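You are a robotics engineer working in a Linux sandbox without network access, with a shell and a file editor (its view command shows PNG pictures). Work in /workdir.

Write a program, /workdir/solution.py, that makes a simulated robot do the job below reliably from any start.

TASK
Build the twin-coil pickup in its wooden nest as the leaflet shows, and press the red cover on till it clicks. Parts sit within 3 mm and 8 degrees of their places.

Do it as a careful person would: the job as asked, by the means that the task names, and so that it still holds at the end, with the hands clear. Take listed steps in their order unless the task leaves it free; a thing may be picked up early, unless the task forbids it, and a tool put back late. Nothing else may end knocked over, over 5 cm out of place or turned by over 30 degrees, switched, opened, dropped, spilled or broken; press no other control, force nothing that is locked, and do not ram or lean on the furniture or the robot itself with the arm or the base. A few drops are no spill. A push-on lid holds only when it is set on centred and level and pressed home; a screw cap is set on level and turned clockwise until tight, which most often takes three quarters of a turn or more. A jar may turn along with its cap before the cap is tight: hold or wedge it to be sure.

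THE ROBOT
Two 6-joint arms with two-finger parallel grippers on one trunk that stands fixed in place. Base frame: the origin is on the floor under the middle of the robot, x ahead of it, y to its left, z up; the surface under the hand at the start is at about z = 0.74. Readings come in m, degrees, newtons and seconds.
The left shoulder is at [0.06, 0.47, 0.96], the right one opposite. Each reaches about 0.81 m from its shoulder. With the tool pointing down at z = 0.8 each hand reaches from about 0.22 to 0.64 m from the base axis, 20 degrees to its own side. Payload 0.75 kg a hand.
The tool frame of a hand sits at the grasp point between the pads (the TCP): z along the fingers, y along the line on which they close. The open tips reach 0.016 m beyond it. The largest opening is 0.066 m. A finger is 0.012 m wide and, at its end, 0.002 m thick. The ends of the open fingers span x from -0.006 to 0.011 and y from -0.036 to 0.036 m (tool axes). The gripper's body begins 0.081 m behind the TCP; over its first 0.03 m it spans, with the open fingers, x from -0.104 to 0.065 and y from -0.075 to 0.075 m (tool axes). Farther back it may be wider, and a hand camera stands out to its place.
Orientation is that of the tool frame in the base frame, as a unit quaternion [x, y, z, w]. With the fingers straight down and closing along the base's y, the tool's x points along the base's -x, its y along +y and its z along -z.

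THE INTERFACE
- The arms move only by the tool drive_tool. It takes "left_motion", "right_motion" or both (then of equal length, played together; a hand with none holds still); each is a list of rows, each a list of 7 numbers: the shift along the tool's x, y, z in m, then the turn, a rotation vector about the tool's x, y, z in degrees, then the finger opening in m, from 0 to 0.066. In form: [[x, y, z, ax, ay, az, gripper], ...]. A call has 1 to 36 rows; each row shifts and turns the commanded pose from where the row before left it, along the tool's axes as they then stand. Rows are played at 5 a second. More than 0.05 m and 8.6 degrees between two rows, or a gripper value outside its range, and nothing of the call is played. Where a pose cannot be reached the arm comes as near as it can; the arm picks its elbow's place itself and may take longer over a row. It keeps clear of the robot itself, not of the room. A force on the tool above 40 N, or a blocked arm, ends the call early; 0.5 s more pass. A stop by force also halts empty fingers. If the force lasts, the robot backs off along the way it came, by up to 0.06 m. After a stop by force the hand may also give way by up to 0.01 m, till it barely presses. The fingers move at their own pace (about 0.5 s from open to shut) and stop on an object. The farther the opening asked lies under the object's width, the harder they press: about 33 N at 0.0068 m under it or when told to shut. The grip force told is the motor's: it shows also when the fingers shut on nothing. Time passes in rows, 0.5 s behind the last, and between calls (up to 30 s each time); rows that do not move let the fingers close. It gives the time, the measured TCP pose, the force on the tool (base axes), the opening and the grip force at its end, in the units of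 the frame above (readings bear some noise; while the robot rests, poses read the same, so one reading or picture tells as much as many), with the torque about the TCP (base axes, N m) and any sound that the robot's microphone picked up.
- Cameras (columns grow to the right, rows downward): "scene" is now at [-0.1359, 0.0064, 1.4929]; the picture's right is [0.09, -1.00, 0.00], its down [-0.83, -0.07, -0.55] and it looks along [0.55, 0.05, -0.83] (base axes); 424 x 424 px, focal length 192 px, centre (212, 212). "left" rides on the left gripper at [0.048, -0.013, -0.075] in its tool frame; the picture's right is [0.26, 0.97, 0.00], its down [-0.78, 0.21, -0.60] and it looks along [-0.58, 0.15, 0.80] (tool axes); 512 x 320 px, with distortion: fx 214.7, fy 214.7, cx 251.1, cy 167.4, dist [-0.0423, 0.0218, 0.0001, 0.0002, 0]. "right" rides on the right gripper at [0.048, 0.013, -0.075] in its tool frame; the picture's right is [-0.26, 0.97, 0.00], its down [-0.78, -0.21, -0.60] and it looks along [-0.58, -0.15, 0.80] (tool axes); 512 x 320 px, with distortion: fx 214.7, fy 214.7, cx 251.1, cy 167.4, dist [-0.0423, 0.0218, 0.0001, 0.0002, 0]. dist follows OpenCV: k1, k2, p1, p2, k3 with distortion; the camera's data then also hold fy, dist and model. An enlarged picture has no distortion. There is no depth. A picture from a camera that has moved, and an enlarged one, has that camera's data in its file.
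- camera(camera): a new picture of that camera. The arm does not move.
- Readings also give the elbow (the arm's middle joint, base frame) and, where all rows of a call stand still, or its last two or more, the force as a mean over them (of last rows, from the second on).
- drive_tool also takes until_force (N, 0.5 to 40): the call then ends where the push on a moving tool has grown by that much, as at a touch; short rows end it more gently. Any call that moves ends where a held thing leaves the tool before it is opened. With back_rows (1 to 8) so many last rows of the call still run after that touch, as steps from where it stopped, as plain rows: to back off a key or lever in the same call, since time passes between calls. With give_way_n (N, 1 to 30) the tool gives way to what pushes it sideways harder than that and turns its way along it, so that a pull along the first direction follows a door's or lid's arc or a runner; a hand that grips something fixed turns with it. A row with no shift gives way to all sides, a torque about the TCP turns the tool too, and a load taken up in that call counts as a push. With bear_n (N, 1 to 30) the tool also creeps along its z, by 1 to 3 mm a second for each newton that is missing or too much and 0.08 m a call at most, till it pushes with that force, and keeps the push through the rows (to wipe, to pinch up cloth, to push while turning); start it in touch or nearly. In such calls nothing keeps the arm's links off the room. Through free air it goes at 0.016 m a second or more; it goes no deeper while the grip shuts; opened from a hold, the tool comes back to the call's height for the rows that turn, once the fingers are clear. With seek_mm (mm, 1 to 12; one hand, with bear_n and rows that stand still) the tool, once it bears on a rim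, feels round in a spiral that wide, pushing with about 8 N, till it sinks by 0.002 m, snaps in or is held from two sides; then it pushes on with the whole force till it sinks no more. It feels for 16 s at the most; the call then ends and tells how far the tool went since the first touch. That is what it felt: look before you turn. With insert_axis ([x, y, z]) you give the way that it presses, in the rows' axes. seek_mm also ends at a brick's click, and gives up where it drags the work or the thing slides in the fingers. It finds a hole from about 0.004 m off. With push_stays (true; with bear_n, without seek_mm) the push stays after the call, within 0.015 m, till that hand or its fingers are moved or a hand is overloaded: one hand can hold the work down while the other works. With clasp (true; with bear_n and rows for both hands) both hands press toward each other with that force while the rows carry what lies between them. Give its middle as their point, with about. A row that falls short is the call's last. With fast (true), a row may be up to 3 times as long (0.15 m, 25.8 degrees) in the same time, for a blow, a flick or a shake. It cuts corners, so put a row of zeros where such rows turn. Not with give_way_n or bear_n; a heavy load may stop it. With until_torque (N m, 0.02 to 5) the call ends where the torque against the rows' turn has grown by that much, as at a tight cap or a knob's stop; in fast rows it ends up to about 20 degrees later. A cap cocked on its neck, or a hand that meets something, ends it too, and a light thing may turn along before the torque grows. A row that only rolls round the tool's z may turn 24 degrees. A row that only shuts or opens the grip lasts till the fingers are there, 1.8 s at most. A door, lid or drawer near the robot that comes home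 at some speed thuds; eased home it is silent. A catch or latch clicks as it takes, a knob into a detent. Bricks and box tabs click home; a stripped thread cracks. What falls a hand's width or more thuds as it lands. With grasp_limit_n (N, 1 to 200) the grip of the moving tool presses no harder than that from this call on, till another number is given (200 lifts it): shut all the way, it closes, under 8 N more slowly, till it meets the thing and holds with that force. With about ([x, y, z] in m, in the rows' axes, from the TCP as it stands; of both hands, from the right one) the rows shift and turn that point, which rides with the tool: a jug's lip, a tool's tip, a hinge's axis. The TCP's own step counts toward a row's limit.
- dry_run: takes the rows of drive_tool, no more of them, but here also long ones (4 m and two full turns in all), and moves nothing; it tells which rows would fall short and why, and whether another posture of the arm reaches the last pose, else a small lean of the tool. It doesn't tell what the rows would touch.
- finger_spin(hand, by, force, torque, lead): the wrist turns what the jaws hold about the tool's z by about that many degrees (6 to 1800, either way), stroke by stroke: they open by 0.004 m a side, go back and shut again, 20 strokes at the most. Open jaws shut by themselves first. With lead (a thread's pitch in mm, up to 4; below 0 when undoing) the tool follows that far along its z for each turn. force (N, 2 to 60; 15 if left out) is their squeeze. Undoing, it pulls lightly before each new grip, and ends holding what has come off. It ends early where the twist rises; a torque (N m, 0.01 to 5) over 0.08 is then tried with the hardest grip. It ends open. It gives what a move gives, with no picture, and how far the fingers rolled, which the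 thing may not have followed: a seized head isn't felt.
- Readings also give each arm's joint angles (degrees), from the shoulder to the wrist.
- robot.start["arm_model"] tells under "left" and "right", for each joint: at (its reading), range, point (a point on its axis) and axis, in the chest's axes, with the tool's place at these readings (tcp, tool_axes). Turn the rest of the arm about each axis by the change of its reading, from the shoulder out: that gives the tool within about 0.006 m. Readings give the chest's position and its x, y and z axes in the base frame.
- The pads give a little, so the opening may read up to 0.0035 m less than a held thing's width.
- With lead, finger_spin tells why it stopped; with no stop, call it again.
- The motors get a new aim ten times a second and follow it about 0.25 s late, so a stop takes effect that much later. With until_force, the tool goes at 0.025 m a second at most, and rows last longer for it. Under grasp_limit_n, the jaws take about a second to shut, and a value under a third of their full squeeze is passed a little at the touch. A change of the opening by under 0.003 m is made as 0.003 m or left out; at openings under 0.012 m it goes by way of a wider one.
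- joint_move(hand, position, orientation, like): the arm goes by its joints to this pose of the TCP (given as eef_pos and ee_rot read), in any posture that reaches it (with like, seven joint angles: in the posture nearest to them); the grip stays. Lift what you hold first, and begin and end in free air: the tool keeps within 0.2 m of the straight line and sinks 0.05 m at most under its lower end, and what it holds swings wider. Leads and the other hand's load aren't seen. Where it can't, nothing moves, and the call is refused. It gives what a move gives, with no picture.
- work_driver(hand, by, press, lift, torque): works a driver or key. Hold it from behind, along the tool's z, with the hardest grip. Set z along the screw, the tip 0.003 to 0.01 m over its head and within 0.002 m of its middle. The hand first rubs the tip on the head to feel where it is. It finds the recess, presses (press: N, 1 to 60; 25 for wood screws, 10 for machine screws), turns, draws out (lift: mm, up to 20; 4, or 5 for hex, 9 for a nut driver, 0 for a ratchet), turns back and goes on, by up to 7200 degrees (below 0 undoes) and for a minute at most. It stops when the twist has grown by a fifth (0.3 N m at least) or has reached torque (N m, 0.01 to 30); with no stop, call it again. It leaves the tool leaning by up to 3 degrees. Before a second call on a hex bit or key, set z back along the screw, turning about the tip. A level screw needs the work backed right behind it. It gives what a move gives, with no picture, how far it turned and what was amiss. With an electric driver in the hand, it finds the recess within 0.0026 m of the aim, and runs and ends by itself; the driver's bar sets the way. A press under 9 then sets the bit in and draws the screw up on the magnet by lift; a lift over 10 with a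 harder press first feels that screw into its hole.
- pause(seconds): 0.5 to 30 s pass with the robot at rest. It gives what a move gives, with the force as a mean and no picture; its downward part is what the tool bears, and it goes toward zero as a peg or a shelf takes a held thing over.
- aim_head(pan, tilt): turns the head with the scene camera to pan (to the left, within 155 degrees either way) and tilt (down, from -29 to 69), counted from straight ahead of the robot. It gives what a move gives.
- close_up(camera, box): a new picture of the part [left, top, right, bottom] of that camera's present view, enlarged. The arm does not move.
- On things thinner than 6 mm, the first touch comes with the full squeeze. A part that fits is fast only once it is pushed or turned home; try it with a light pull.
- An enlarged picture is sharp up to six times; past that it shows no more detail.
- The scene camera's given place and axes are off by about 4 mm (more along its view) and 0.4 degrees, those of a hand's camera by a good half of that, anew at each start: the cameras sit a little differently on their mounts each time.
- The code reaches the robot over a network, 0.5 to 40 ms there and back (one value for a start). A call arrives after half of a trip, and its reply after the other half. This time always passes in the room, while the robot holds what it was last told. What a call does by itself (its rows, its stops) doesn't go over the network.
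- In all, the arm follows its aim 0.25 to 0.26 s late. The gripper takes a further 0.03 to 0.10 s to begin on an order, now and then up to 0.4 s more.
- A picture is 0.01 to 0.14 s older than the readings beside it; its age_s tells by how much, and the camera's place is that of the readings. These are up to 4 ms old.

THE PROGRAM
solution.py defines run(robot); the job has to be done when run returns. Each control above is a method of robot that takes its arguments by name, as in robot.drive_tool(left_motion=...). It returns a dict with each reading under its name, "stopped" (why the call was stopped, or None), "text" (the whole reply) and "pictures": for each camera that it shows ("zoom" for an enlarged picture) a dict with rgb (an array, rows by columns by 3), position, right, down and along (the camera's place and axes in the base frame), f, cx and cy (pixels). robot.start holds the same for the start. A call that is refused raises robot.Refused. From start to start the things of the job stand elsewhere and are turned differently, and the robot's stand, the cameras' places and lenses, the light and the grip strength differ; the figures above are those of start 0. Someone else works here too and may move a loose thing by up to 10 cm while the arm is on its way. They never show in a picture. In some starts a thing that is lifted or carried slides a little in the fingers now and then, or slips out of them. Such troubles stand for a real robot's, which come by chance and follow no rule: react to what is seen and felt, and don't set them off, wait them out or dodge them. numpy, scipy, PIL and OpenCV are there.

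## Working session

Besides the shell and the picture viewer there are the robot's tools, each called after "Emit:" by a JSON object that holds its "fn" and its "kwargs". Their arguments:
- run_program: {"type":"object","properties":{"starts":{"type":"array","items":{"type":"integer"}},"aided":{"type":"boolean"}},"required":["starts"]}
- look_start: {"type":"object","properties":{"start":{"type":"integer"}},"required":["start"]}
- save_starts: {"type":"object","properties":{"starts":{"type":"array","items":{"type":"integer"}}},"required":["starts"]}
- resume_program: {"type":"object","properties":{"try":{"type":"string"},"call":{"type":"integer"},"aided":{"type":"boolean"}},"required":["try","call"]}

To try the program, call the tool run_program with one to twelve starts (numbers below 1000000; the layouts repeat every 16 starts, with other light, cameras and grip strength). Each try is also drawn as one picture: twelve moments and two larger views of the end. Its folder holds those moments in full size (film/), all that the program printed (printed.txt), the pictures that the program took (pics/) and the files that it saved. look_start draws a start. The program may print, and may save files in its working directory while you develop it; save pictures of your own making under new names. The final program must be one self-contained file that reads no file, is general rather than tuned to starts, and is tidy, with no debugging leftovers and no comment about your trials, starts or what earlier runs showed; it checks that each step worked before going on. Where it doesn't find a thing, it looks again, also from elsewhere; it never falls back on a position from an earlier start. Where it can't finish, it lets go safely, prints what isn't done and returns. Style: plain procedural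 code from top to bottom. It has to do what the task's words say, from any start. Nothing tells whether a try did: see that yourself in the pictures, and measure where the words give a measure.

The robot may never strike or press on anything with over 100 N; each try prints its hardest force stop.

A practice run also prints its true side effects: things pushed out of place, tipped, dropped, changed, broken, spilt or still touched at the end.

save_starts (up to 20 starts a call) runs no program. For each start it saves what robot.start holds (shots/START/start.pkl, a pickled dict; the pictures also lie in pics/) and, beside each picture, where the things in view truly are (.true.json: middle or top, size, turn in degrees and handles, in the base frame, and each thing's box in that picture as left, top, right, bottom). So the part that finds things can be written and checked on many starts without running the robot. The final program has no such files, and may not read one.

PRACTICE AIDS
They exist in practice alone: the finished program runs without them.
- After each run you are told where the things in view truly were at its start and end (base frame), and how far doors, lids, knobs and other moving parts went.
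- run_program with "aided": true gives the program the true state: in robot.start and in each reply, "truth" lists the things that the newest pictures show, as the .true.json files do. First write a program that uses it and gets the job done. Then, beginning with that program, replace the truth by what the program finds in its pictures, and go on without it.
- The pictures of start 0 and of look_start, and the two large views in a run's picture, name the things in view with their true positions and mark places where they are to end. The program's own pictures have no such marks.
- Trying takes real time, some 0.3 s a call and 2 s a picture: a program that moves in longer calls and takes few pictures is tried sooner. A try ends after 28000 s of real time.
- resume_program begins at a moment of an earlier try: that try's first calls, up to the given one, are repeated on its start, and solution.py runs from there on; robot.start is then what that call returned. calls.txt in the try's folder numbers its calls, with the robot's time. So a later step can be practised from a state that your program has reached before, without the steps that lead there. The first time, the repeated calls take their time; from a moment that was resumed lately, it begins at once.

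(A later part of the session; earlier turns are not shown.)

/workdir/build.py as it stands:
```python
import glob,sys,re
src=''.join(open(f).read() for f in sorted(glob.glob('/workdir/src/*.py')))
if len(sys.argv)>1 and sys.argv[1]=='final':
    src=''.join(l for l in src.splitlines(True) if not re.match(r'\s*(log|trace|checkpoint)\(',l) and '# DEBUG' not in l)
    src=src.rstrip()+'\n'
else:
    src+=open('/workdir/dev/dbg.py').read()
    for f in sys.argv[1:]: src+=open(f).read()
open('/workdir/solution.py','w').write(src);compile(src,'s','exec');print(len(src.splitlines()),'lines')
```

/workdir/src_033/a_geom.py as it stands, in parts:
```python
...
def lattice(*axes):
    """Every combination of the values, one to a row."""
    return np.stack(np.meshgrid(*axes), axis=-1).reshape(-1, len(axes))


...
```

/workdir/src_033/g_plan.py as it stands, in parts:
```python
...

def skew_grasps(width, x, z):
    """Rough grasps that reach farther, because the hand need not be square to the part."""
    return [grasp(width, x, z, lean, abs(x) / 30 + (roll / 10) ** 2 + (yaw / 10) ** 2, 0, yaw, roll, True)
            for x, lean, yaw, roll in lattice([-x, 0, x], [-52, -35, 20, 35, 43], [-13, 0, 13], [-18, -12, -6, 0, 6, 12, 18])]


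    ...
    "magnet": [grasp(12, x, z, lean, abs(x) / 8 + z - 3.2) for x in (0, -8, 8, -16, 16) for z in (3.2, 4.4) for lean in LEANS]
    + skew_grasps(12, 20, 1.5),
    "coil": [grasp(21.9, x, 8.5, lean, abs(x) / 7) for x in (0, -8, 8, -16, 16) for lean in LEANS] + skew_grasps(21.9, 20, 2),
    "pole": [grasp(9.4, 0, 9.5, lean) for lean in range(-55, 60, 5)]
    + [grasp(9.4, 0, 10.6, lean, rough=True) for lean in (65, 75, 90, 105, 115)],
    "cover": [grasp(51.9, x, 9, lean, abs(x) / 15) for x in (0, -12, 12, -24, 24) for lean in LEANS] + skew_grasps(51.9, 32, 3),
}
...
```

Emit:
{"fn": "run_program", "kwargs": {"starts": [100,101,102,103,104,105,106,107]}}

```text
start 100: the program ran to its end; ended at 652 s after 404 calls; force stops 0; side effects: none; picture: runs/033_start100/film.png
truly, at the start (base frame, m): green pickup base middle [0.323, -0.119, 0.759], turned 45.0 degrees; grey bar magnet middle [0.595, -0.233, 0.744], turned 47.0 degrees; wound coil middle [0.37, -0.245, 0.747], turned -5.0 degrees; grey bar magnet middle [0.278, -0.22, 0.744], turned -120.0 degrees; wound coil middle [0.516, -0.22, 0.747], turned -91.0 degrees; steel pole piece middle [0.555, -0.118, 0.75], turned -84.0 degrees; steel pole piece middle [0.6, 0.1, 0.75], turned -149.0 degrees; steel pole piece middle [0.358, 0.144, 0.75], turned -160.0 degrees; steel pole piece middle [0.259, 0.073, 0.75], turned -41.0 degrees; steel pole piece middle [0.588, -0.151, 0.75], turned -1.0 degrees; steel pole piece middle [0.343, 0.1, 0.75], turned 112.0 degrees; steel pole piece middle [0.558, 0.159, 0.75], turned 118.0 degrees; steel pole piece middle [0.52, -0.124, 0.75], turned -28.0 degrees; red pickup cover middle [0.574, -0.011, 0.754], turned -112.0 degrees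; red tape gun middle [0.439, -0.378, 0.769], turned 5.0 degrees; silver knurled nut middle [0.325, 0.255, 0.744], turned -90.0 degrees
truly, at the end (base frame, m): green pickup base middle [0.431, -0.054, 0.766], turned -90.0 degrees; wound coil middle [0.442, -0.054, 0.771], turned -90.0 degrees; grey bar magnet middle [0.443, -0.054, 0.76], turned 90.0 degrees; wound coil middle [0.42, -0.055, 0.771], turned -90.0 degrees; steel pole piece middle [0.419, -0.083, 0.774], turned 157.0 degrees; steel pole piece middle [0.442, -0.025, 0.774], turned 165.0 degrees; steel pole piece middle [0.442, -0.044, 0.774], turned -163.0 degrees; steel pole piece middle [0.442, -0.063, 0.774], turned -149.0 degrees; steel pole piece middle [0.42, -0.064, 0.774], turned -44.0 degrees; steel pole piece middle [0.42, -0.026, 0.774], turned 72.0 degrees; steel pole piece middle [0.42, -0.045, 0.774], turned 135.0 degrees; steel pole piece middle [0.443, -0.082, 0.774], turned -147.0 degrees; red pickup cover middle [0.431, -0.054, 0.77], turned -90.0 degrees; tapered control panel middle [0.32, 0.4, 0.751], turned -90.0 degrees; brown carton left bottom flap middle [0.328, -0.565, 0.748], turned to 0.0 degrees (shut 90.0, open 0.0); brown carton front bottom flap middle [0.324, -0.595, 0.742], turned to 0.0 degrees (shut 90.0, open 0.0)
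truly, parts that move: brown carton left bottom flap turns from 90 (shut) to 0 (open) degrees: 0 at the start, 0 to 0 on the way, 0 at the end; brown carton front bottom flap turns from 90 (shut) to 0 (open) degrees: 0 at the start, 0 to 0 on the way, 0 at the end
The pickup is built and its cover is pressed home.

start 101: the program ran to its end; ended at 651 s after 443 calls; force stops 0; side effects: none; picture: runs/033_start101/film.png
truly, at the start (base frame, m): green pickup base middle [0.317, -0.173, 0.752], turned -47.0 degrees; grey bar magnet middle [0.287, 0.138, 0.744], turned 104.0 degrees; wound coil middle [0.455, -0.159, 0.747], turned -142.0 degrees; grey bar magnet middle [0.356, -0.118, 0.744], turned -153.0 degrees; wound coil middle [0.568, -0.12, 0.747], turned 111.0 degrees; steel pole piece middle [0.502, 0.193, 0.75], turned -155.0 degrees; steel pole piece middle [0.386, 0.242, 0.75], turned -23.0 degrees; steel pole piece middle [0.3, 0.263, 0.75], turned 171.0 degrees; steel pole piece middle [0.614, 0.17, 0.75], turned -103.0 degrees; steel pole piece middle [0.328, 0.123, 0.75], turned 130.0 degrees; steel pole piece middle [0.29, 0.076, 0.75], turned 100.0 degrees; red pickup cover middle [0.545, 0.032, 0.754], turned 81.0 degrees; red tape gun middle [0.439, -0.328, 0.769], turned 5.0 degrees; silver knurled nut middle [0.325, 0.305, 0.744], turned -90.0 degrees; silver knurled nut middle [0.385, 0.305, 0.744], turned -90.0 degrees; silver knurled nut middle [0.445, 0.305, 0.744], turned -90.0 degrees
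truly, at the end (base frame, m): green pickup base middle [0.431, -0.006, 0.766], turned -90.0 degrees; grey bar magnet middle [0.443, -0.006, 0.76], turned -90.0 degrees; wound coil middle [0.42, -0.006, 0.771], turned 90.0 degrees; grey bar magnet middle [0.42, -0.006, 0.76], turned 90.0 degrees; wound coil middle [0.442, -0.006, 0.771], turned 90.0 degrees; steel pole piece middle [0.442, -0.015, 0.774], turned -139.0 degrees; steel pole piece middle [0.442, -0.035, 0.774], turned -122.0 degrees; steel pole piece middle [0.442, 0.023, 0.774], turned -45.0 degrees; steel pole piece middle [0.419, 0.004, 0.774], turned -160.0 degrees; steel pole piece middle [0.419, -0.034, 0.774], turned -134.0 degrees; steel pole piece middle [0.442, 0.004, 0.774], turned -17.0 degrees; steel pole piece middle [0.419, -0.015, 0.774], turned -164.0 degrees; steel pole piece middle [0.419, 0.023, 0.774], turned 168.0 degrees; red pickup cover middle [0.431, -0.006, 0.77], turned 90.0 degrees; tapered control panel middle [0.32, 0.45, 0.751], turned -90.0 degrees; brown carton left bottom flap middle [0.328, -0.515, 0.748], turned to 0.0 degrees (shut 90.0, open 0.0)
truly, parts that move: brown carton left bottom flap turns from 90 (shut) to 0 (open) degrees: 0 at the start, 0 to 0 on the way, 0 at the end; brown carton front bottom flap turns from 90 (shut) to 0 (open) degrees: 0 at the start, 0 to 0 on the way, 0 at the end; brown carton left wall turns from 90 (shut) to 0 (open) degrees: 2 at the start, 2 to 2 on the way, 2 at the end; brown carton left top flap turns from 90 (shut) to 0 (open) degrees: 0 at the start, 0 to 0 on the way, 0 at the end
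The pickup is built and its cover is pressed home.

start 102: the program ran to its end; ended at 871 s after 549 calls; force stops 0; side effects: none; picture: runs/033_start102/film.png
truly, at the start (base frame, m): green pickup base middle [0.408, -0.189, 0.757], turned 52.0 degrees; grey bar magnet middle [0.68, -0.247, 0.744], turned 146.0 degrees; wound coil middle [0.47, -0.295, 0.747], turned 179.0 degrees; grey bar magnet middle [0.496, -0.027, 0.744], turned 8.0 degrees; wound coil middle [0.596, -0.242, 0.747], turned -81.0 degrees; steel pole piece middle [0.405, 0.031, 0.75], turned -51.0 degrees; steel pole piece middle [0.36, -0.042, 0.75], turned -67.0 degrees; steel pole piece middle [0.419, -0.037, 0.75], turned 90.0 degrees; steel pole piece middle [0.414, -0.008, 0.75], turned -113.0 degrees; steel pole piece middle [0.37, 0.083, 0.75], turned -18.0 degrees; steel pole piece middle [0.385, 0.115, 0.75], turned -18.0 degrees; steel pole piece middle [0.65, 0.101, 0.75], turned 79.0 degrees; red pickup cover middle [0.675, -0.099, 0.754], turned -88.0 degrees; silver knurled nut middle [0.425, 0.205, 0.744], turned -90.0 degrees; silver knurled nut middle [0.485, 0.205, 0.744], turned -90.0 degrees; silver knurled nut middle [0.545, 0.205, 0.744], turned -90.0 degrees
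truly, at the end (base frame, m): green pickup base middle [0.531, -0.104, 0.766], turned -90.0 degrees; wound coil middle [0.542, -0.104, 0.771], turned 90.0 degrees; grey bar magnet middle [0.542, -0.104, 0.76], turned 90.0 degrees; wound coil middle [0.519, -0.104, 0.771], turned -90.0 degrees; steel pole piece middle [0.542, -0.114, 0.774], turned -135.0 degrees; steel pole piece middle [0.542, -0.095, 0.774], turned 132.0 degrees; steel pole piece middle [0.542, -0.133, 0.774], turned -5.0 degrees; steel pole piece middle [0.519, -0.094, 0.774], turned 168.0 degrees; steel pole piece middle [0.519, -0.076, 0.774], turned -95.0 degrees; steel pole piece middle [0.519, -0.113, 0.774], turned -74.0 degrees; steel pole piece middle [0.519, -0.132, 0.774], turned -10.0 degrees; steel pole piece middle [0.542, -0.076, 0.774], turned 35.0 degrees; red pickup cover middle [0.531, -0.104, 0.77], turned -90.0 degrees; tapered control panel middle [0.42, 0.35, 0.751], turned -90.0 degrees; brown carton left bottom flap middle [0.428, -0.615, 0.748], turned to 0.0 degrees (shut 90.0, open 0.0); brown carton front bottom flap middle [0.424, -0.645, 0.742], turned to 0.0 degrees (shut 90.0, open 0.0)
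truly, parts that move: brown carton left bottom flap turns from 90 (shut) to 0 (open) degrees: 0 at the start, 0 to 0 on the way, 0 at the end; brown carton front bottom flap turns from 90 (shut) to 0 (open) degrees: 0 at the start, 0 to 0 on the way, 0 at the end; brown carton left wall turns from 90 (shut) to 0 (open) degrees: 2 at the start, 2 to 2 on the way, 2 at the end
The pickup is built and its cover is pressed home.

start 103: the program ran to its end; ended at 792 s after 485 calls; force stops 0; side effects: none; picture: runs/033_start103/film.png
truly, at the start (base frame, m): green pickup base middle [0.392, 0.226, 0.758], turned -129.0 degrees; grey bar magnet middle [0.459, 0.035, 0.744], turned -159.0 degrees; wound coil middle [0.539, -0.192, 0.747], turned -21.0 degrees; grey bar magnet middle [0.424, -0.215, 0.744], turned -27.0 degrees; wound coil middle [0.348, 0.023, 0.747], turned 13.0 degrees; steel pole piece middle [0.36, -0.151, 0.75], turned -34.0 degrees; steel pole piece middle [0.378, 0.125, 0.745], turned -87.0 degrees; steel pole piece middle [0.318, 0.095, 0.75], turned 171.0 degrees; steel pole piece middle [0.59, 0.045, 0.75], turned 123.0 degrees; steel pole piece middle [0.634, 0.103, 0.75], turned -2.0 degrees; steel pole piece middle [0.417, -0.166, 0.75], turned 139.0 degrees; steel pole piece middle [0.307, -0.095, 0.75], turned -102.0 degrees; steel pole piece middle [0.537, -0.08, 0.75], turned -101.0 degrees; red pickup cover middle [0.598, -0.061, 0.754], turned 99.0 degrees; silver knurled nut middle [0.375, 0.255, 0.744], turned -90.0 degrees; silver knurled nut middle [0.495, 0.255, 0.744], turned -90.0 degrees
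truly, at the end (base frame, m): green pickup base middle [0.481, -0.054, 0.766], turned 90.0 degrees; grey bar magnet middle [0.469, -0.054, 0.76], turned -90.0 degrees; wound coil middle [0.47, -0.055, 0.771], turned 90.0 degrees; wound coil middle [0.492, -0.055, 0.771], turned 90.0 degrees; steel pole piece middle [0.47, -0.084, 0.774], turned -15.0 degrees; steel pole piece middle [0.493, -0.026, 0.774], turned -43.0 degrees; steel pole piece middle [0.492, -0.083, 0.774], turned 105.0 degrees; steel pole piece middle [0.47, -0.046, 0.774], turned 95.0 degrees; steel pole piece middle [0.47, -0.026, 0.774], turned -32.0 degrees; steel pole piece middle [0.492, -0.064, 0.774], turned 165.0 degrees; steel pole piece middle [0.492, -0.045, 0.774], turned 159.0 degrees; steel pole piece middle [0.469, -0.065, 0.774], turned -106.0 degrees; red pickup cover middle [0.481, -0.054, 0.77], turned 90.0 degrees; tapered control panel middle [0.37, 0.4, 0.751], turned -90.0 degrees; brown carton left bottom flap middle [0.378, -0.565, 0.748], turned to 0.0 degrees (shut 90.0, open 0.0); brown carton front bottom flap middle [0.374, -0.595, 0.742], turned to 0.0 degrees (shut 90.0, open 0.0)
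truly, parts that move: brown carton left bottom flap turns from 90 (shut) to 0 (open) degrees: 0 at the start, 0 to 0 on the way, 0 at the end; brown carton front bottom flap turns from 90 (shut) to 0 (open) degrees: 0 at the start, 0 to 0 on the way, 0 at the end
The pickup is built and its cover is pressed home.

start 104: the program ran to its end; ended at 750 s after 470 calls; force stops 0; side effects: none; picture: runs/033_start104/film.png
truly, at the start (base frame, m): green pickup base middle [0.328, -0.153, 0.752], turned -53.0 degrees; grey bar magnet middle [0.257, 0.064, 0.744], turned 104.0 degrees; wound coil middle [0.533, -0.144, 0.747], turned -77.0 degrees; grey bar magnet middle [0.357, -0.013, 0.744], turned -115.0 degrees; wound coil middle [0.588, 0.115, 0.747], turned 88.0 degrees; steel pole piece middle [0.333, 0.056, 0.75], turned 129.0 degrees; steel pole piece middle [0.475, 0.252, 0.75], turned -17.0 degrees; steel pole piece middle [0.335, 0.085, 0.75], turned 33.0 degrees; steel pole piece middle [0.506, 0.253, 0.75], turned 77.0 degrees; steel pole piece middle [0.324, 0.167, 0.75], turned 152.0 degrees; steel pole piece middle [0.354, 0.24, 0.75], turned 99.0 degrees; steel pole piece middle [0.486, -0.05, 0.75], turned 146.0 degrees; steel pole piece middle [0.302, 0.123, 0.75], turned -177.0 degrees; red pickup cover middle [0.538, -0.017, 0.754], turned -92.0 degrees; silver knurled nut middle [0.385, 0.305, 0.744], turned -90.0 degrees; silver knurled nut middle [0.445, 0.305, 0.744], turned -90.0 degrees
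truly, at the end (base frame, m): green pickup base middle [0.431, -0.004, 0.766], turned -90.0 degrees; wound coil middle [0.42, -0.004, 0.771], turned -90.0 degrees; wound coil middle [0.442, -0.004, 0.771], turned 90.0 degrees; steel pole piece middle [0.42, -0.013, 0.774], turned 74.0 degrees; steel pole piece middle [0.42, 0.025, 0.774], turned -33.0 degrees; steel pole piece middle [0.443, -0.033, 0.774], turned -43.0 degrees; steel pole piece middle [0.442, 0.024, 0.774], turned 67.0 degrees; steel pole piece middle [0.42, 0.006, 0.774], turned 165.0 degrees; steel pole piece middle [0.442, 0.005, 0.774], turned 104.0 degrees; steel pole piece middle [0.42, -0.032, 0.774], turned 135.0 degrees; steel pole piece middle [0.442, -0.014, 0.774], turned 123.0 degrees; red pickup cover middle [0.431, -0.004, 0.77], turned -90.0 degrees; tapered control panel middle [0.32, 0.45, 0.751], turned -90.0 degrees; brown carton left bottom flap middle [0.328, -0.515, 0.748], turned to 0.0 degrees (shut 90.0, open 0.0); brown carton front bottom flap middle [0.324, -0.545, 0.742], turned to 0.0 degrees (shut 90.0, open 0.0); brown carton left wall middle [0.415, -0.515, 0.748], turned to 2.0 degrees (shut 90.0, open 0.0)
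truly, parts that move: brown carton left bottom flap turns from 90 (shut) to 0 (open) degrees: 0 at the start, 0 to 0 on the way, 0 at the end; brown carton front bottom flap turns from 90 (shut) to 0 (open) degrees: 0 at the start, 0 to 0 on the way, 0 at the end; brown carton left wall turns from 90 (shut) to 0 (open) degrees: 2 at the start, 2 to 2 on the way, 2 at the end
The pickup is built and its cover is pressed home.

start 105: the program ran to its end; ended at 696 s after 449 calls; force stops 0; side effects: none; picture: runs/033_start105/film.png
truly, at the start (base frame, m): green pickup base middle [0.291, 0.175, 0.752], turned -72.0 degrees; grey bar magnet middle [0.351, 0.022, 0.744], turned 89.0 degrees; wound coil middle [0.566, -0.131, 0.747], turned -51.0 degrees; grey bar magnet middle [0.294, -0.132, 0.744], turned -14.0 degrees; wound coil middle [0.428, -0.057, 0.747], turned -5.0 degrees; steel pole piece middle [0.294, -0.109, 0.745], turned 166.0 degrees; steel pole piece middle [0.545, 0.326, 0.75], turned -73.0 degrees; steel pole piece middle [0.307, -0.068, 0.75], turned 29.0 degrees; steel pole piece middle [0.374, 0.306, 0.75], turned 99.0 degrees; steel pole piece middle [0.465, 0.278, 0.75], turned -56.0 degrees; steel pole piece middle [0.55, 0.053, 0.75], turned 17.0 degrees; steel pole piece middle [0.33, 0.024, 0.75], turned -101.0 degrees; steel pole piece middle [0.523, -0.019, 0.75], turned -70.0 degrees; red pickup cover middle [0.577, 0.147, 0.754], turned -120.0 degrees; silver knurled nut middle [0.385, 0.355, 0.744], turned -90.0 degrees; silver knurled nut middle [0.325, 0.355, 0.744], turned -90.0 degrees
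truly, at the end (base frame, m): green pickup base middle [0.431, 0.044, 0.766], turned 90.0 degrees; wound coil middle [0.442, 0.044, 0.771], turned -89.0 degrees; wound coil middle [0.42, 0.045, 0.771], turned 90.0 degrees; steel pole piece middle [0.443, 0.015, 0.774], turned 16.0 degrees; steel pole piece middle [0.419, 0.054, 0.774], turned -105.0 degrees; steel pole piece middle [0.419, 0.016, 0.774], turned -94.0 degrees; steel pole piece middle [0.442, 0.054, 0.774], turned 106.0 degrees; steel pole piece middle [0.419, 0.073, 0.774], turned -48.0 degrees; steel pole piece middle [0.442, 0.073, 0.774], turned -15.0 degrees; steel pole piece middle [0.442, 0.035, 0.774], turned -85.0 degrees; steel pole piece middle [0.419, 0.035, 0.774], turned -112.0 degrees; red pickup cover middle [0.431, 0.044, 0.77], turned -90.0 degrees; tapered control panel middle [0.32, 0.5, 0.751], turned -90.0 degrees; brown carton left bottom flap middle [0.328, -0.465, 0.748], turned to 0.0 degrees (shut 90.0, open 0.0); brown carton front bottom flap middle [0.324, -0.495, 0.742], turned to 0.0 degrees (shut 90.0, open 0.0); brown carton left wall middle [0.415, -0.465, 0.748], turned to 2.0 degrees (shut 90.0, open 0.0)
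truly, parts that move: brown carton left bottom flap turns from 90 (shut) to 0 (open) degrees: 0 at the start, 0 to 0 on the way, 0 at the end; brown carton front bottom flap turns from 90 (shut) to 0 (open) degrees: 0 at the start, 0 to 0 on the way, 0 at the end; brown carton left wall turns from 90 (shut) to 0 (open) degrees: 2 at the start, 2 to 2 on the way, 2 at the end
The pickup is built and its cover is pressed home.

start 106: the program ran to its end; ended at 635 s after 413 calls; force stops 0; side effects: none; picture: runs/033_start106/film.png
truly, at the start (base frame, m): green pickup base middle [0.342, 0.074, 0.761], turned -78.0 degrees; grey bar magnet middle [0.328, -0.04, 0.744], turned 119.0 degrees; wound coil middle [0.547, 0.061, 0.747], turned 171.0 degrees; grey bar magnet middle [0.465, -0.066, 0.744], turned 94.0 degrees; wound coil middle [0.517, -0.086, 0.747], turned -75.0 degrees; steel pole piece middle [0.341, 0.185, 0.75], turned -5.0 degrees; steel pole piece middle [0.575, 0.136, 0.75], turned -66.0 degrees; steel pole piece middle [0.589, -0.025, 0.75], turned 174.0 degrees; steel pole piece middle [0.51, 0.164, 0.75], turned -173.0 degrees; steel pole piece middle [0.396, -0.018, 0.75], turned -149.0 degrees; steel pole piece middle [0.265, 0.256, 0.75], turned -56.0 degrees; steel pole piece middle [0.469, -0.009, 0.75], turned -98.0 degrees; steel pole piece middle [0.505, 0.126, 0.75], turned 167.0 degrees; red pickup cover middle [0.565, 0.315, 0.754], turned -102.0 degrees; red tape gun middle [0.439, -0.228, 0.769], turned 5.0 degrees; silver knurled nut middle [0.325, 0.405, 0.744], turned -90.0 degrees
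truly, at the end (base frame, m): green pickup base middle [0.431, 0.094, 0.766], turned 90.0 degrees; grey bar magnet middle [0.419, 0.094, 0.76], turned -90.0 degrees; wound coil middle [0.442, 0.094, 0.771], turned 90.0 degrees; wound coil middle [0.419, 0.094, 0.771], turned -90.0 degrees; steel pole piece middle [0.419, 0.103, 0.774], turned 18.0 degrees; steel pole piece middle [0.442, 0.065, 0.774], turned -80.0 degrees; steel pole piece middle [0.418, 0.065, 0.774], turned -127.0 degrees; steel pole piece middle [0.442, 0.122, 0.774], turned -163.0 degrees; steel pole piece middle [0.442, 0.104, 0.774], turned -133.0 degrees; steel pole piece middle [0.418, 0.122, 0.774], turned -25.0 degrees; steel pole piece middle [0.442, 0.084, 0.774], turned -109.0 degrees; steel pole piece middle [0.418, 0.084, 0.774], turned -177.0 degrees; red pickup cover middle [0.431, 0.094, 0.77], turned 90.0 degrees; brown carton left bottom flap middle [0.328, -0.415, 0.748], turned to 0.0 degrees (shut 90.0, open 0.0); brown carton front bottom flap middle [0.324, -0.445, 0.742], turned to 0.0 degrees (shut 90.0, open 0.0); tapered control panel middle [0.32, 0.55, 0.751], turned -90.0 degrees
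truly, parts that move: brown carton left bottom flap turns from 90 (shut) to 0 (open) degrees: 0 at the start, 0 to 0 on the way, 0 at the end; brown carton front bottom flap turns from 90 (shut) to 0 (open) degrees: 0 at the start, 0 to 0 on the way, 0 at the end; brown carton left top flap turns from 90 (shut) to 0 (open) degrees: 0 at the start, 0 to 0 on the way, 0 at the end
The pickup is built and its cover is pressed home.

start 107: the program ran to its end; ended at 993 s after 578 calls; force stops 0; side effects: none; picture: runs/033_start107/film.png
truly, at the start (base frame, m): green pickup base middle [0.601, 0.113, 0.752], turned -100.0 degrees; grey bar magnet middle [0.56, -0.254, 0.744], turned 155.0 degrees; wound coil middle [0.369, -0.235, 0.747], turned -65.0 degrees; grey bar magnet middle [0.379, 0.025, 0.744], turned 38.0 degrees; wound coil middle [0.532, -0.16, 0.747], turned 24.0 degrees; steel pole piece middle [0.319, -0.027, 0.75], turned 17.0 degrees; steel pole piece middle [0.306, 0.105, 0.75], turned -70.0 degrees; steel pole piece middle [0.632, -0.212, 0.75], turned -2.0 degrees; steel pole piece middle [0.35, 0.084, 0.75], turned 6.0 degrees; steel pole piece middle [0.378, -0.141, 0.75], turned 67.0 degrees; steel pole piece middle [0.333, -0.123, 0.75], turned 164.0 degrees; steel pole piece middle [0.429, -0.156, 0.75], turned 78.0 degrees; steel pole piece middle [0.394, -0.052, 0.75], turned -163.0 degrees; red pickup cover middle [0.582, -0.016, 0.754], turned -93.0 degrees; red tape gun middle [0.489, -0.378, 0.769], turned 5.0 degrees; silver knurled nut middle [0.375, 0.255, 0.744], turned -90.0 degrees
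truly, at the end (base frame, m): green pickup base middle [0.481, -0.054, 0.766], turned -90.0 degrees; wound coil middle [0.492, -0.054, 0.771], turned -90.0 degrees; grey bar magnet middle [0.469, -0.054, 0.76], turned 90.0 degrees; wound coil middle [0.47, -0.054, 0.771], turned 90.0 degrees; steel pole piece middle [0.492, -0.026, 0.774], turned -87.0 degrees; steel pole piece middle [0.493, -0.064, 0.774], turned -165.0 degrees; steel pole piece middle [0.47, -0.063, 0.774], turned -75.0 degrees; steel pole piece middle [0.47, -0.025, 0.774], turned 102.0 degrees; steel pole piece middle [0.47, -0.082, 0.774], turned 96.0 degrees; steel pole piece middle [0.492, -0.045, 0.774], turned -153.0 degrees; steel pole piece middle [0.47, -0.044, 0.774], turned -21.0 degrees; steel pole piece middle [0.492, -0.083, 0.774], turned 126.0 degrees; red pickup cover middle [0.481, -0.054, 0.77], turned -90.0 degrees; tapered control panel middle [0.37, 0.4, 0.751], turned -90.0 degrees; brown carton left bottom flap middle [0.378, -0.565, 0.748], turned to 0.0 degrees (shut 90.0, open 0.0); brown carton front bottom flap middle [0.374, -0.595, 0.742], turned to 0.0 degrees (shut 90.0, open 0.0)
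truly, parts that move: brown carton left bottom flap turns from 90 (shut) to 0 (open) degrees: 0 at the start, 0 to 0 on the way, 0 at the end; brown carton front bottom flap turns from 90 (shut) to 0 (open) degrees: 0 at the start, 0 to 0 on the way, 0 at the end
The pickup is built and its cover is pressed home.
```

```bash
cd /workdir; python3 dev/sum.py 033 14
```

```text
== 033_start100 403 648s bas:0 mag:00 coi:00 pol:0010000100 cov:0 pre:FT The pickup is built and its cover is pressed home.
   258 SEATED pole -2.38 [0.25 -0.05 -2.42 -0.04 0.49 0. ]
== 033_start101 442 647s bas:0 mag:00 coi:00 pol:000010000 cov:0 pre:rFT The pickup is built and its cover is pressed home.
   143 PLAN coil [570. -123. 747.] right [22. 0. 0. 20. 0. 12.] cost 7.9 aside
   263 held 0.94 [-0.66 0.11 -0.27 -0.16 3.18 0.12]
   305 check pole 0.68 [-0.22 -1.06 -0.11 0. -0.01 -0. ]
   370 PLAN cover [546. 29. 754.] left [52. 0. 0. 43. 0. -6.] cost 7.27 aside
== 033_start102 548 867s bas:0 mag:00 coi:00 pol:0010000001 cov:0 pre:FT The pickup is built and its cover is pressed home.
   65 PLAN magnet [680. -244. 744.] right [12. 0. 0. 35. 13. 0.] cost 7.77 aside
   91 check magnet 0.18 [-2.54 0.09 0.04 -0. 0. 3.26]
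   96 survey 13 min worth 0.77
   unfinished 89 PLAN magnet [661. -252. 744.] right [12. 0. 0. 35. 0. 0.] cost 0.49 [0. 11.6]
   133 PLAN pole [513. -17. 759.] right [9. 0. 0. 25. 0. 0.] cost 5.17 aside
   154 PLAN magnet [496. -24. 744.] right [12. 20. 0. 20. 0. 0.] cost 7.08 aside
   478 dragged [-6.47 -3.09 -0.4 -0.46 0.89 -0.4 ]
   481 dropped doubtful magnet [576.45 -109.27 742.6 ] 0.58
   482 dropped doubtful magnet [575.55 -95.98 743.42] 0.52
   483 dropped doubtful magnet [576.5 -109.61 742.49] 0.64
   484 dropped doubtful magnet [573.3 -100.91 744.43] 0.62
   484 survey 1 min worth 0.99
   484 PLAN cover [643. -118. 754.] right [52. 0. 0. 43. -13. 6.] cost 9.06 aside
   505 check cover 0.99 [-3.3 -1.94 -0.47 -0.01 -0.04 -9.05]
== 033_start103 484 788s bas:0 mag:00 coi:010 pol:000000001 cov:0 pre:FT The pickup is built and its cover is pressed home.
   279 check pole 0.68 [-0.35 0.31 -0.09 0.01 0. -0. ]
   384 check pole 0.77 [0.14 -3.69 0.31 -2.72 -0.01 0. ]
   418 PLAN cover [601. -60. 754.] right [52. 32. 0. 35. 0. 18.] cost 11.36 aside
   440 check cover 0.99 [-3.68 -3.68 0.05 -0.03 -0.06 1.39]
== 033_start104 469 746s bas:01 mag:00 coi:00 pol:000000100 cov:0 pre:FT The pickup is built and its cover is pressed home.
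   unfinished 45 PLAN base [325. -153. 747.] right [27. -42. 0. 25. 0. 0.] cost 0.1 [0. 0.]
   59 REPLY drive_tool stopped in row 18 (right hand): the held thing left the tool; the commanded pose is now the measured one ['s
   65 SEATED base inf False
   70 survey 14 min worth 0.8
   unfinished 48 PLAN base [328. -154. 744.] right [27. 42. 0. 25. 0. 0.] cost 0.1 [0. 0.]
   282 grip -1.41 width 8.1 [2.95 -0.29 1.41] [2.87 -0.42 1.54 -0.4 0. 0.38]
== 033_start105 448 692s bas:0 mag:001 coi:00 pol:00000000 cov:0 pre:FT The pickup is built and its cover is pressed home.
   8 dropped doubtful pole [352.15 50.66 744.71] 0.65
   9 dropped doubtful pole [352.27 50.53 744.71] 0.67
   107 held 0.74 [1.49 -0.19 1.15 0.33 4.98 0.78]
   164 PLAN coil [568. -127. 747.] right [22. 0. 0. 20. 0. 12.] cost 8.14 aside
   385 PLAN cover [575. 151. 754.] left [52. 0. 0. 20. 0. -12.] cost 7.14 aside
== 033_start106 412 632s bas:0 mag:00 coi:00 pol:000100000 cov:0 pre:FT The pickup is built and its cover is pressed home.
   246 held 0.98 [0.83 0.08 -0.33 -0.19 -3.19 -0.11]
   288 SEATED pole -2.27 [-0.41 -0.1 -2.29 -0.05 -0.26 -0. ]
   383 held 0.98 [-0.67 -0.11 -3.51 -0.35 -0.63 0.1 ]
== 033_start107 577 989s bas:0 mag:00 coi:00 pol:000000010 cov:0 pre:FT The pickup is built and its cover is pressed home.
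   43 PLAN base [604. 106. 744.] left [4. 42. 12. 30. 30. 0.] cost 8.55 aside
   93 REPLY drive_tool stopped in row 6 (left hand): the held thing left the tool; the commanded pose is now the measured one ['sto
   95 SEATED base inf False
   100 survey 14 min worth 0.81
   110 dragged [-1.67 13.14 3.53 0.85 1.39 0.52]
   116 survey 14 min worth 0.81
   unfinished 77 PLAN base [614. 128. 743.] left [27. 42. 0. 35. 0. 0.] cost 1.49 [0. 0.]
   127 REPLY drive_tool stopped in row 13 (left hand): the held thing left the tool; the commanded pose is now the measured one ['st
   129 SEATED base inf False
   134 survey 14 min worth 0.81
   unfinished 116 PLAN base [612. 164. 743.] left [27. 42. 0. 35. 0. 0.] cost 1.2 [0. 0.]
   134 PLAN base [589. 93. 751.] left [4. 42. 12. 30. 75. 0.] cost 8.75 aside
   145 REPLY drive_tool stopped in row 5 (left hand): the held thing left the tool; the commanded pose is now the measured one ['sto
   145 put down False [20.57 35.57 -51.82 0.03 -16.44 -1.23] 0.0
```

```bash
cd /workdir; grep -v "   step" runs/033_start107/out.txt | sed -n 1,75p | grep -v CHECKPOINT | cut -c1-170 | sed 's/  */ /g'
```

```text
[5 8s] nest [483.7 -61.91 740. 0. 0. 89.8 ]
[9 8s] survey [('coi', [535, -167, 747], 0.99), ('coi', [372, -241, 747], 0.98), ('pol', [382, -147, 751], 0.91), ('mag', [563, -261, 744], 0.9), ('pol', [398, -58, 751],
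[24 74s] calibrated left 7 7 [-0.12 -1.34 0.19 -0.47 0.59 -0.02 0.03 0.1 -0.38 0.34 -0.12 -2.07 -1.53 0.39 1.38 0.17 -0.55 -0.6 ] [0.3 0.64 0.77 0.4 0.55 0.41 
[42 143s] calibrated right 7 7 [ 1.57 -0.23 0.22 0.3 -0.42 0.72 0.06 0.19 0.14 -1.63 1.35 1.53 1.12 0.21 -1.32 -0.18 -1.38 0.1 ] [0.52 0.72 0.55 0.67 0.76 0.4
[43 150s] PLAN base [604. 106. 744.] left [ 4. 42. 12. 30. 30. 0.] cost 8.55 aside
[46 161s] check base 0.91 [-0.5 2.31 -1.32 -0.49 0.15 -0.11]
[65 183s] grip -1.0 width 2.5 [0.65 0.04 1. ] [ 0.23 0.13 1.1 0.11 0.17 -0.01]
[74 194s] put down True [-1.43 0.71 0.14 0.23 0.59 0.22] 2.5
[77 197s] PLAN base [614. 128. 743.] left [27. 42. 0. 35. 0. 0.] cost 1.49 [0. 0.]
[79 202s] check base 0.92 [-0.74 -1.94 0.05 0. -0.03 0.22]
[92 216s] grip -0.81 width 25.6 [ 0.99 -0.37 0.81] [ 0.06 -0.18 0.52 -0.28 -0.64 -0.4 ]
[93 218s] REPLY drive_tool stopped in row 6 (left hand): the held thing left the tool; the commanded pose is now the measured one ['stopped in row 6 (left hand): the held
[95 221s] SEATED base inf False
[100 224s] survey [('coi', [535, -167, 747], 0.99), ('coi', [372, -241, 747], 0.98), ('mag', [563, -261, 744], 0.9), ('pol', [382, -147, 751], 0.89), ('pol', [635, -219, 
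[110 259s] dragged [-1.67 13.14 3.53 0.85 1.39 0.52]
[116 265s] survey [('coi', [535, -166, 747], 0.99), ('coi', [372, -241, 747], 0.98), ('mag', [563, -261, 744], 0.9), ('pol', [382, -147, 751], 0.91), ('pol', [398, -58, 7
[116 265s] PLAN base [612. 164. 743.] left [27. 42. 0. 35. 0. 0.] cost 1.2 [0. 0.]
[119 290s] check base 0.93 [-0.09 -1.37 -1.03 0.28 -0.04 0.1 ]
[126 296s] grip -0.23 width 25.6 [0.93 0.31 0.23] [0.63 0.41 0.23 0.15 0.69 0.29]
[127 300s] REPLY drive_tool stopped in row 13 (left hand): the held thing left the tool; the commanded pose is now the measured one ['stopped in row 13 (left hand): the h
[129 302s] SEATED base inf False
[134 306s] survey [('coi', [535, -166, 747], 0.99), ('coi', [372, -241, 747], 0.98), ('mag', [563, -261, 744], 0.9), ('pol', [382, -147, 751], 0.91), ('pol', [635, -219, 
[134 306s] PLAN base [589. 93. 751.] left [ 4. 42. 12. 30. 75. 0.] cost 8.75 aside
[137 331s] check base 0.9 [ 0.23 -0.72 0.23 0.79 -0.11 0.11]
[144 338s] grip -0.4 width 2.7 [1.61 0.23 0.4 ] [1.31 0.13 0.5 0.01 0.93 0.19]
[145 340s] REPLY drive_tool stopped in row 5 (left hand): the held thing left the tool; the commanded pose is now the measured one ['stopped in row 5 (left hand): the hel
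[145 340s] put down False [ 20.57 35.57 -51.82 0.03 -16.44 -1.23] 0.0
[153 346s] survey [('coi', [535, -167, 747], 0.98), ('pol', [382, -147, 751], 0.89), ('coi', [372, -241, 747], 0.98), ('mag', [563, -261, 744], 0.9), ('pol', [635, -219, 
[153 346s] PLAN base [604. 105. 744.] left [27. 42. 0. 35. 0. 0.] cost 0.31 [0. 0.]
[156 372s] check base 0.91 [-0.36 -2.09 -1.02 0.33 -0.18 0.04]
[164 379s] grip 0.66 width 25.6 [-0.82 0.03 -0.66] [-0.62 1.19 -1.14 -0.16 1.51 0.14]
[166 384s] held 0.93 [-1.39 0.27 -0.42 1.27 0.36 -0.87]
[166 384s] seat nest 0.9 [-0.13 -0.01 0. 0.01 -0.02 -0.07]
[172 390s] insert base 0 short 0.42 stop 0.0 width 25.6
[177 395s] seat nest 0.96 [-0.02 -0.14 -0.18 0.06 -0.01 -0.06]
[177 395s] after base 0.92 [-0.24 0. 0.06 0.21 0.07 0. ]
[179 397s] seat nest 0.95 [-0.17 -0.3 0.15 -0. 0.02 -0.01]
[179 397s] after base 0.92 [-0.29 -0.12 0.02 0.04 0.12 0.02]
[179 397s] SEATED base 0.06 [-0.33 -0.04 -0.15 0.17 0.22 0.02]
[180 401s] PLAN magnet [383. 18. 744.] right [12. 0. 0. 25. 0. 0.] cost 0.14 [ 0. 11.6]
[183 415s] check magnet 0.9 [-0.22 0.29 -0.01 0.01 -0. -0.08]
[188 420s] grip -0.17 width 10.8 [1.16 1.83 0.17] [ 0.37 1.18 -0.49 -0.42 0.11 0.31]
[191 431s] held 0.91 [-0.63 0.05 0.41 -0.05 -1.25 0.37]
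[191 431s] seat base 0.81 [-0.45 0.58 -0.53 0. -0.02 -0.02]
[197 437s] insert magnet 0 short 1.53 stop 1.09 width 10.8
[202 441s] seat base 0.91 [ 0.47 1.07 0.32 0.07 0. -0.03]
[202 441s] after magnet 0.97 [ 0.44 -0.46 -0.36 0.01 1.47 0.06]
[204 442s] seat base 0.91 [ 0.21 0.83 0.04 -0.03 -0.04 0.02]
[204 442s] after magnet 0.96 [ 0.41 -0.46 -0.53 0.16 1.03 0.21]
[204 442s] SEATED magnet -0.14 [ 0.42 -0.45 -0.53 0.15 0.63 0.08]
[204 442s] PLAN magnet [ 563. -261. 744.] right [12. 0. 0. 25. 0. 0.] cost 0.11 [ 0. -11.6]
[207 452s] check magnet 0.79 [-0.26 0.76 0.15 -0. 0. 0.25]
[220 467s] grip 0.05 width 10.6 [ 0.01 -0.64 -0.05] [ 0.2 -0.85 0.15 -0.4 0.25 0.02]
[223 476s] held 0.92 [ 0.29 -0.03 -1.02 0.08 -3.21 -0.06]
[223 476s] seat base 0.9 [ 0.79 1.06 -0.03 -0.01 -0.08 0.03]
[228 481s] insert magnet 0 short 0.69 stop 0.0 width 10.6
[233 485s] seat base 0.87 [ 0.42 -0.25 0.43 -0.01 0. 0.05]
[233 485s] after magnet 0.97 [ 0.57 -0.49 -0.36 -0.1 2.05 0.02]
[235 487s] seat base 0.88 [ 0.33 -0.16 0.17 -0.03 -0.06 0.04]
[235 487s] after magnet 0.96 [ 0.54 -0.41 -0.67 0.18 1.1 0.27]
[235 487s] SEATED magnet -0.16 [ 0.54 -0.49 -0.49 -0.03 0.52 0.08]
[235 487s] PLAN coil [ 535. -167. 747.] right [22. 0. 0. 20. 0. 0.] cost 0.18 [ 0. 11.6]
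[238 498s] check coil 0.96 [ 0.01 0.15 -0.22 -0.01 -0. 0.09]
[245 505s] grip -0.3 width 21.5 [-0.25 -0.88 0.3 ] [-2.04 -0.68 -0.16 -0.27 0.65 0.31]
[248 516s] held 0.93 [-0.16 -0.04 -0.29 -0.63 0.14 -0.15]
[248 516s] seat base 0.84 [ 0.85 -0.01 0.05 -0.01 -0.03 -0.07]
```

```bash
cd /workdir && for f in $(grep -l "left the tool" runs/*/out.txt); do echo "== $f"; grep -E "left the tool|PLAN" $f | grep -B1 "left the tool" | grep -v "^--" | cut -c1-100 | sed 's/  */ /g'; done
```

```text
== runs/023_start9/out.txt
[145 287s] PLAN coil [427. -59. 747.] right [22. 0. 0. 25. 0. 0.] cost 0.1 [ 0. 11.6]
[156 309s] REPLY drive_tool stopped in row 5 (right hand): the held thing left the tool; the command
== runs/027_start15/out.txt
[183 395s] PLAN coil [521. -96. 747.] right [22. 0. 0. 40. 0. 0.] cost 2.18 [ 0. -11.6]
[193 407s] REPLY drive_tool stopped in row 7 (right hand): the held thing left the tool; the command
== runs/027_start8/out.txt
[72 197s] PLAN magnet [261. 67. 744.] right [12. 8. 0. 40. 0. 0.] cost 1.53 [ 0. 11.6]
[82 213s] REPLY drive_tool stopped in row 5 (right hand): the held thing left the tool; the commande
== runs/032_start36/out.txt
[42 136s] PLAN base [ 322. -113. 749.] right [ 27. -42. 0. 30. 0. 0.] cost 0.13 [0. 0.]
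[51 155s] REPLY drive_tool stopped in row 6 (right hand): the held thing left the tool; the commande
== runs/032_start46/out.txt
[355 589s] PLAN cover [589. -1. 754.] right [ 52. 32. 0. 43. -13. 12.] cost 11.7 aside
[367 621s] REPLY drive_tool stopped in row 9 (right hand): the held thing left the tool; the command
== runs/033_start104/out.txt
[48 164s] PLAN base [ 328. -154. 744.] right [27. 42. 0. 25. 0. 0.] cost 0.1 [0. 0.]
[59 186s] REPLY drive_tool stopped in row 18 (right hand): the held thing left the tool; the command
== runs/033_start107/out.txt
[77 197s] PLAN base [614. 128. 743.] left [27. 42. 0. 35. 0. 0.] cost 1.49 [0. 0.]
[93 218s] REPLY drive_tool stopped in row 6 (left hand): the held thing left the tool; the commanded
[116 265s] PLAN base [612. 164. 743.] left [27. 42. 0. 35. 0. 0.] cost 1.2 [0. 0.]
[127 300s] REPLY drive_tool stopped in row 13 (left hand): the held thing left the tool; the command
[134 306s] PLAN base [589. 93. 751.] left [ 4. 42. 12. 30. 75. 0.] cost 8.75 aside
[145 340s] REPLY drive_tool stopped in row 5 (left hand): the held thing left the tool; the commande
```

```bash
cd /workdir && for f in $(grep -l "PLAN cover.*aside" runs/02[2-9]*/out.txt runs/03*/out.txt); do echo "== $f"; grep -v "   step" $f | grep -A5 "PLAN cover.*aside" | grep -E "aside|grip|put down" | cut -c1-150 | sed 's/  */ /g'; done
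```

```text
== runs/022_start0/out.txt
[397 637s] PLAN cover [608. -24. 754.] right [ 52. 32. 0. 35. -13. 18.] cost 12.93 aside
[407 654s] grip 0.44 width 55.1 [ 1.1 -0.21 -0.44] [-1.16 -0.85 -2.51 -0.04 0.17 0.33]
[417 674s] put down True [-2.04 -1.18 -0.99 -0.05 0.89 0.17] 54.9
== runs/022_start11/out.txt
[382 608s] PLAN cover [588. -20. 754.] right [52. 32. 0. 43. 0. 6.] cost 8.03 aside
[392 627s] grip -1.3 width 51.8 [1.32 0.42 1.3 ] [ 0. 0.41 1.35 0.14 -0.27 0.08]
[403 640s] put down True [-0.71 -1.8 -0.32 0.02 0.9 -0.15] 51.8
== runs/022_start7/out.txt
[406 680s] PLAN cover [592. -66. 754.] right [52. 32. 0. 35. 0. 18.] cost 12.32 aside
[416 701s] grip -0.07 width 55.8 [-0.62 0.57 0.07] [-0.84 0.38 -0.03 0.82 0.2 0.32]
[423 712s] put down True [-2.05 -1.45 -4.56 -0.09 0.6 -0.05] 54.1
== runs/023_start14/out.txt
[442 695s] PLAN cover [598. 6. 754.] right [ 52. 32. 0. 43. -13. 12.] cost 11.94 aside
[452 708s] grip 0.24 width 55.3 [-0.99 -0.22 -0.24] [-1.24 -0.18 -0.31 -0.36 -0.35 0.64]
[459 729s] put down True [-0.98 -2.91 -7.72 -0.3 0.41 -0.01] 55.0
== runs/023_start5/out.txt
[385 608s] PLAN cover [543. 31. 754.] left [52. 0. 0. 43. 0. -6.] cost 7.39 aside
[394 620s] grip -0.03 width 52.6 [-1.48 0.49 0.03] [-1.4 0.37 0.34 0.37 0.59 -0.26]
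[403 631s] put down True [-1.61 1.15 -0.75 0.62 0.06 0.18] 52.2
== runs/023_start9/out.txt
[404 701s] PLAN cover [576. 145. 754.] left [ 52. 0. 0. 20. 0. -12.] cost 7.15 aside
[410 711s] grip 0.06 width 53.4 [ 0.57 -0.51 -0.06] [ 0.98 -0.52 1.22 0.58 -0.48 0.18]
[421 725s] put down True [-1.09 0.68 -0.14 0.62 0.6 0.01] 53.3
== runs/026_start6/out.txt
[462 732s] PLAN cover [ 644. -114. 754.] right [ 52. -32. 0. -52. -13. -18.] cost 21.31 aside
[471 765s] grip 0.23 width 55.4 [ 0.81 -0.11 -0.23] [-1.02 -0.89 -2.17 0.6 -0.07 0.04]
[479 784s] put down True [-1.86 -1.64 -4.44 -0.6 1.65 0.23] 53.6
== runs/032_start32/out.txt
[371 591s] PLAN cover [611. -17. 754.] right [ 52. 32. 0. 35. -13. 18.] cost 13.01 aside
[382 609s] grip 0.44 width 54.3 [-0.68 0.4 -0.44] [-0.93 0.28 -0.61 0.11 -0.11 0.6 ]
[391 628s] put down True [-1.26 -1.61 -3. -0.14 0.74 0.08] 52.9
== runs/032_start38/out.txt
[485 739s] PLAN cover [ 635. -123. 754.] right [ 52. 32. 0. 43. -13. 6.] cost 9.84 aside
[494 769s] grip -0.36 width 54.8 [1.15 0.77 0.36] [ 0.85 0.67 0.36 1.49 -0.07 -0.11]
[505 783s] put down True [-1.37 -0.59 0.47 0.64 0.17 0.68] 54.1
== runs/032_start39/out.txt
[422 692s] PLAN cover [597. -62. 754.] right [52. 32. 0. 35. 0. 18.] cost 11.39 aside
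[431 711s] grip 0.73 width 55.5 [-0.06 0.44 -0.73] [-0.36 -0.1 -1.39 0.6 -0.18 0.06]
[439 724s] put down True [-1.61 -2.25 -3.04 0.06 1. -0.14] 54.3
== runs/032_start41/out.txt
[416 651s] PLAN cover [585. 148. 754.] left [ 52. 0. 0. 20. 0. -12.] cost 7.11 aside
[424 663s] grip -0.99 width 53.5 [ 0.16 -0.09 0.99] [ 0.51 -0.52 2.27 0.06 -0.36 -0.07]
[433 675s] put down True [-1.32 0.58 -0.33 -0.42 0.64 0. ] 53.3
== runs/032_start46/out.txt
[355 589s] PLAN cover [589. -1. 754.] right [ 52. 32. 0. 43. -13. 12.] cost 11.7 aside
[365 610s] grip 0.39 width 54.1 [-0.18 0.2 -0.39] [-1.59 -0.13 -0.66 -0.51 0.51 0.37]
[367 621s] put down False [ 20.48 19.96 -106.3 -76.3 -29.51 106. ] 0.0
== runs/033_start101/out.txt
[370 556s] PLAN cover [546. 29. 754.] left [52. 0. 0. 43. 0. -6.] cost 7.27 aside
[379 568s] grip -1.02 width 51.8 [ 1.5 -1.19 1.02] [-0.35 -0.35 0.81 0.1 0.24 -0.2 ]
[387 578s] put down True [ 0.24 0.31 0.26 -0.11 -0.01 0.1 ] 51.8
== runs/033_start102/out.txt
[484 768s] PLAN cover [ 643. -118. 754.] right [ 52. 0. 0. 43. -13. 6.] cost 9.06 aside
[493 799s] grip 0.53 width 52.6 [ 0.18 0.03 -0.53] [ 0.28 -0.27 -0.24 1.29 0.21 0.02]
[500 809s] put down True [-0.7 -1.09 0.41 0.39 0.33 0.05] 52.4
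== runs/033_start103/out.txt
[418 696s] PLAN cover [601. -60. 754.] right [52. 32. 0. 35. 0. 18.] cost 11.36 aside
[427 715s] grip 0.53 width 54.7 [-0.48 0.09 -0.53] [-1.95 -2.01 -3.18 0.25 0.25 0.44]
[435 727s] put down True [-1.85 -1.4 -2.91 0.37 0.75 -0.11] 53.9
== runs/033_start105/out.txt
[385 616s] PLAN cover [575. 151. 754.] left [ 52. 0. 0. 20. 0. -12.] cost 7.14 aside
[393 627s] grip -0.41 width 53.5 [-0.51 0.06 0.41] [-0.44 0.08 0.36 1.09 -0.25 -0.06]
[402 639s] put down True [-1.05 0.26 -0.22 0.08 0.48 -0.38] 53.2
== runs/033_start107/out.txt
[512 897s] PLAN cover [585. -24. 754.] right [52. 32. 0. 43. 0. 6.] cost 8.33 aside
[522 917s] grip -1.54 width 52.1 [0.12 0.98 1.54] [ 0.02 1. 1.66 0.62 -0.29 0.16]
[531 929s] put down True [-1.2 -0.9 -0.77 0.02 0.69 0.09] 51.9
```

```bash
cd /workdir && python3 - <<'E'
p='src/g_plan.py';s=open(p).read()
s=s.replace('''def skew_grasps(width, x, z):''','''def skew_grasps(width, places, z):''')
s=s.replace('''lattice([-x, 0, x], [-52, -35, 20, 35, 43], [-13, 0, 13], [-18, -12, -6, 0, 6, 12, 18])]''','''lattice(places, [-52, -35, 20, 35, 43], [-13, 0, 13], [-12, -6, 0, 6, 12])]''')
s=s.replace('skew_grasps(12, 20, 1.5)','skew_grasps(12, (-20, 0, 20), 1.5)').replace('skew_grasps(21.9, 20, 2)','skew_grasps(21.9, (-20, 0, 20), 2)').replace('skew_grasps(51.9, 32, 3)','skew_grasps(51.9, (-10, 0, 10), 3)')
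open(p,'w').write(s)
E
python3 build.py; for g in "0 1 2 3 4 5 6 7" "8 9 10 11 12 13 14 15"; do OMP_NUM_THREADS=1 python3 dev/plansim.py $g > "/tmp/pt_${g// /_}.txt" 2>&1 & done; wait; cat /tmp/pt_*.txt | sort -n | sed 's/  */ /g' | cut -c1-520
```

```text
1697 lines
0 2s pol:r35/4 ASIDE-DRAG right [-35.66 -27.44 0. ] [ 0.41 0.41 -0.82] [0.58 0.58 0.57] /0 cov-ASIDE[ 52. -13. 0.][583. -48. 754.]-91:r43/9
1 2s pol:r55/4 pol-ASIDE[9. 0. 0.][496. -9. 745.]-1:r75/12 pol:l55/4
2 1s 
3 1s coi-ASIDE[22. 0. 0.][ 596. -107. 747.]-116:r25/7
4 1s 
5 1s coi-ASIDE[22. 0. 12.][ 568. -121. 747.]111:r20/7
6 2s mag-ASIDE[12. 13. -6.][ 681. -247. 744.]146:r35/8 pol-ASIDE[9. 0. 0.][513. -20. 758.]90:r25/5 mag-ASIDE[12. 0. 0.][496. -27. 744.]-172:r35/7 pol:l45/4 ASIDE-DRAG right [-39.16 -22.17 0. ] [ 0.62 0.17 -0.77] [0.74 0.2 0.64] /0 cov-ASIDE[ 52. -13. 6.][ 636. -121. 754.]-88:r43/10
7 1s mag:r35/4 pol:l55/4 cov-ASIDE[ 52. -13. 12.][598. -61. 754.]99:r35/10
8 1s mag:r40/5
9 2s coi-ASIDE[22. 13. -6.][ 567. -132. 747.]129:r20/8 pol:l55/4 cov-ASIDE[ 52. 0. -12.][577. 146. 754.]-120:l20/8
10 1s coi:r25/5
11 1s bas-ASIDE[ 4. 30. 0.][602. 113. 743.]-100:l30/8 cov-ASIDE[ 52. -13. 6.][582. -17. 754.]-93:r43/9
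12 1s coi-ASIDE[22. 0. 12.][ 587. -147. 747.]106:r20/8
13 2s pol-ASIDE[9. 0. 0.][ 324. -176. 745.]-134:r115/9 pol:r55/4
14 1s cov-ASIDE[ 52. 13. -12.][590. -2. 754.]95:l43/9
15 1s coi-ASIDE[22. 0. 0.][550. -88. 747.]-124:r25/7
```

```bash
cd /workdir; python3 build.py
```

```text
1697 lines
```

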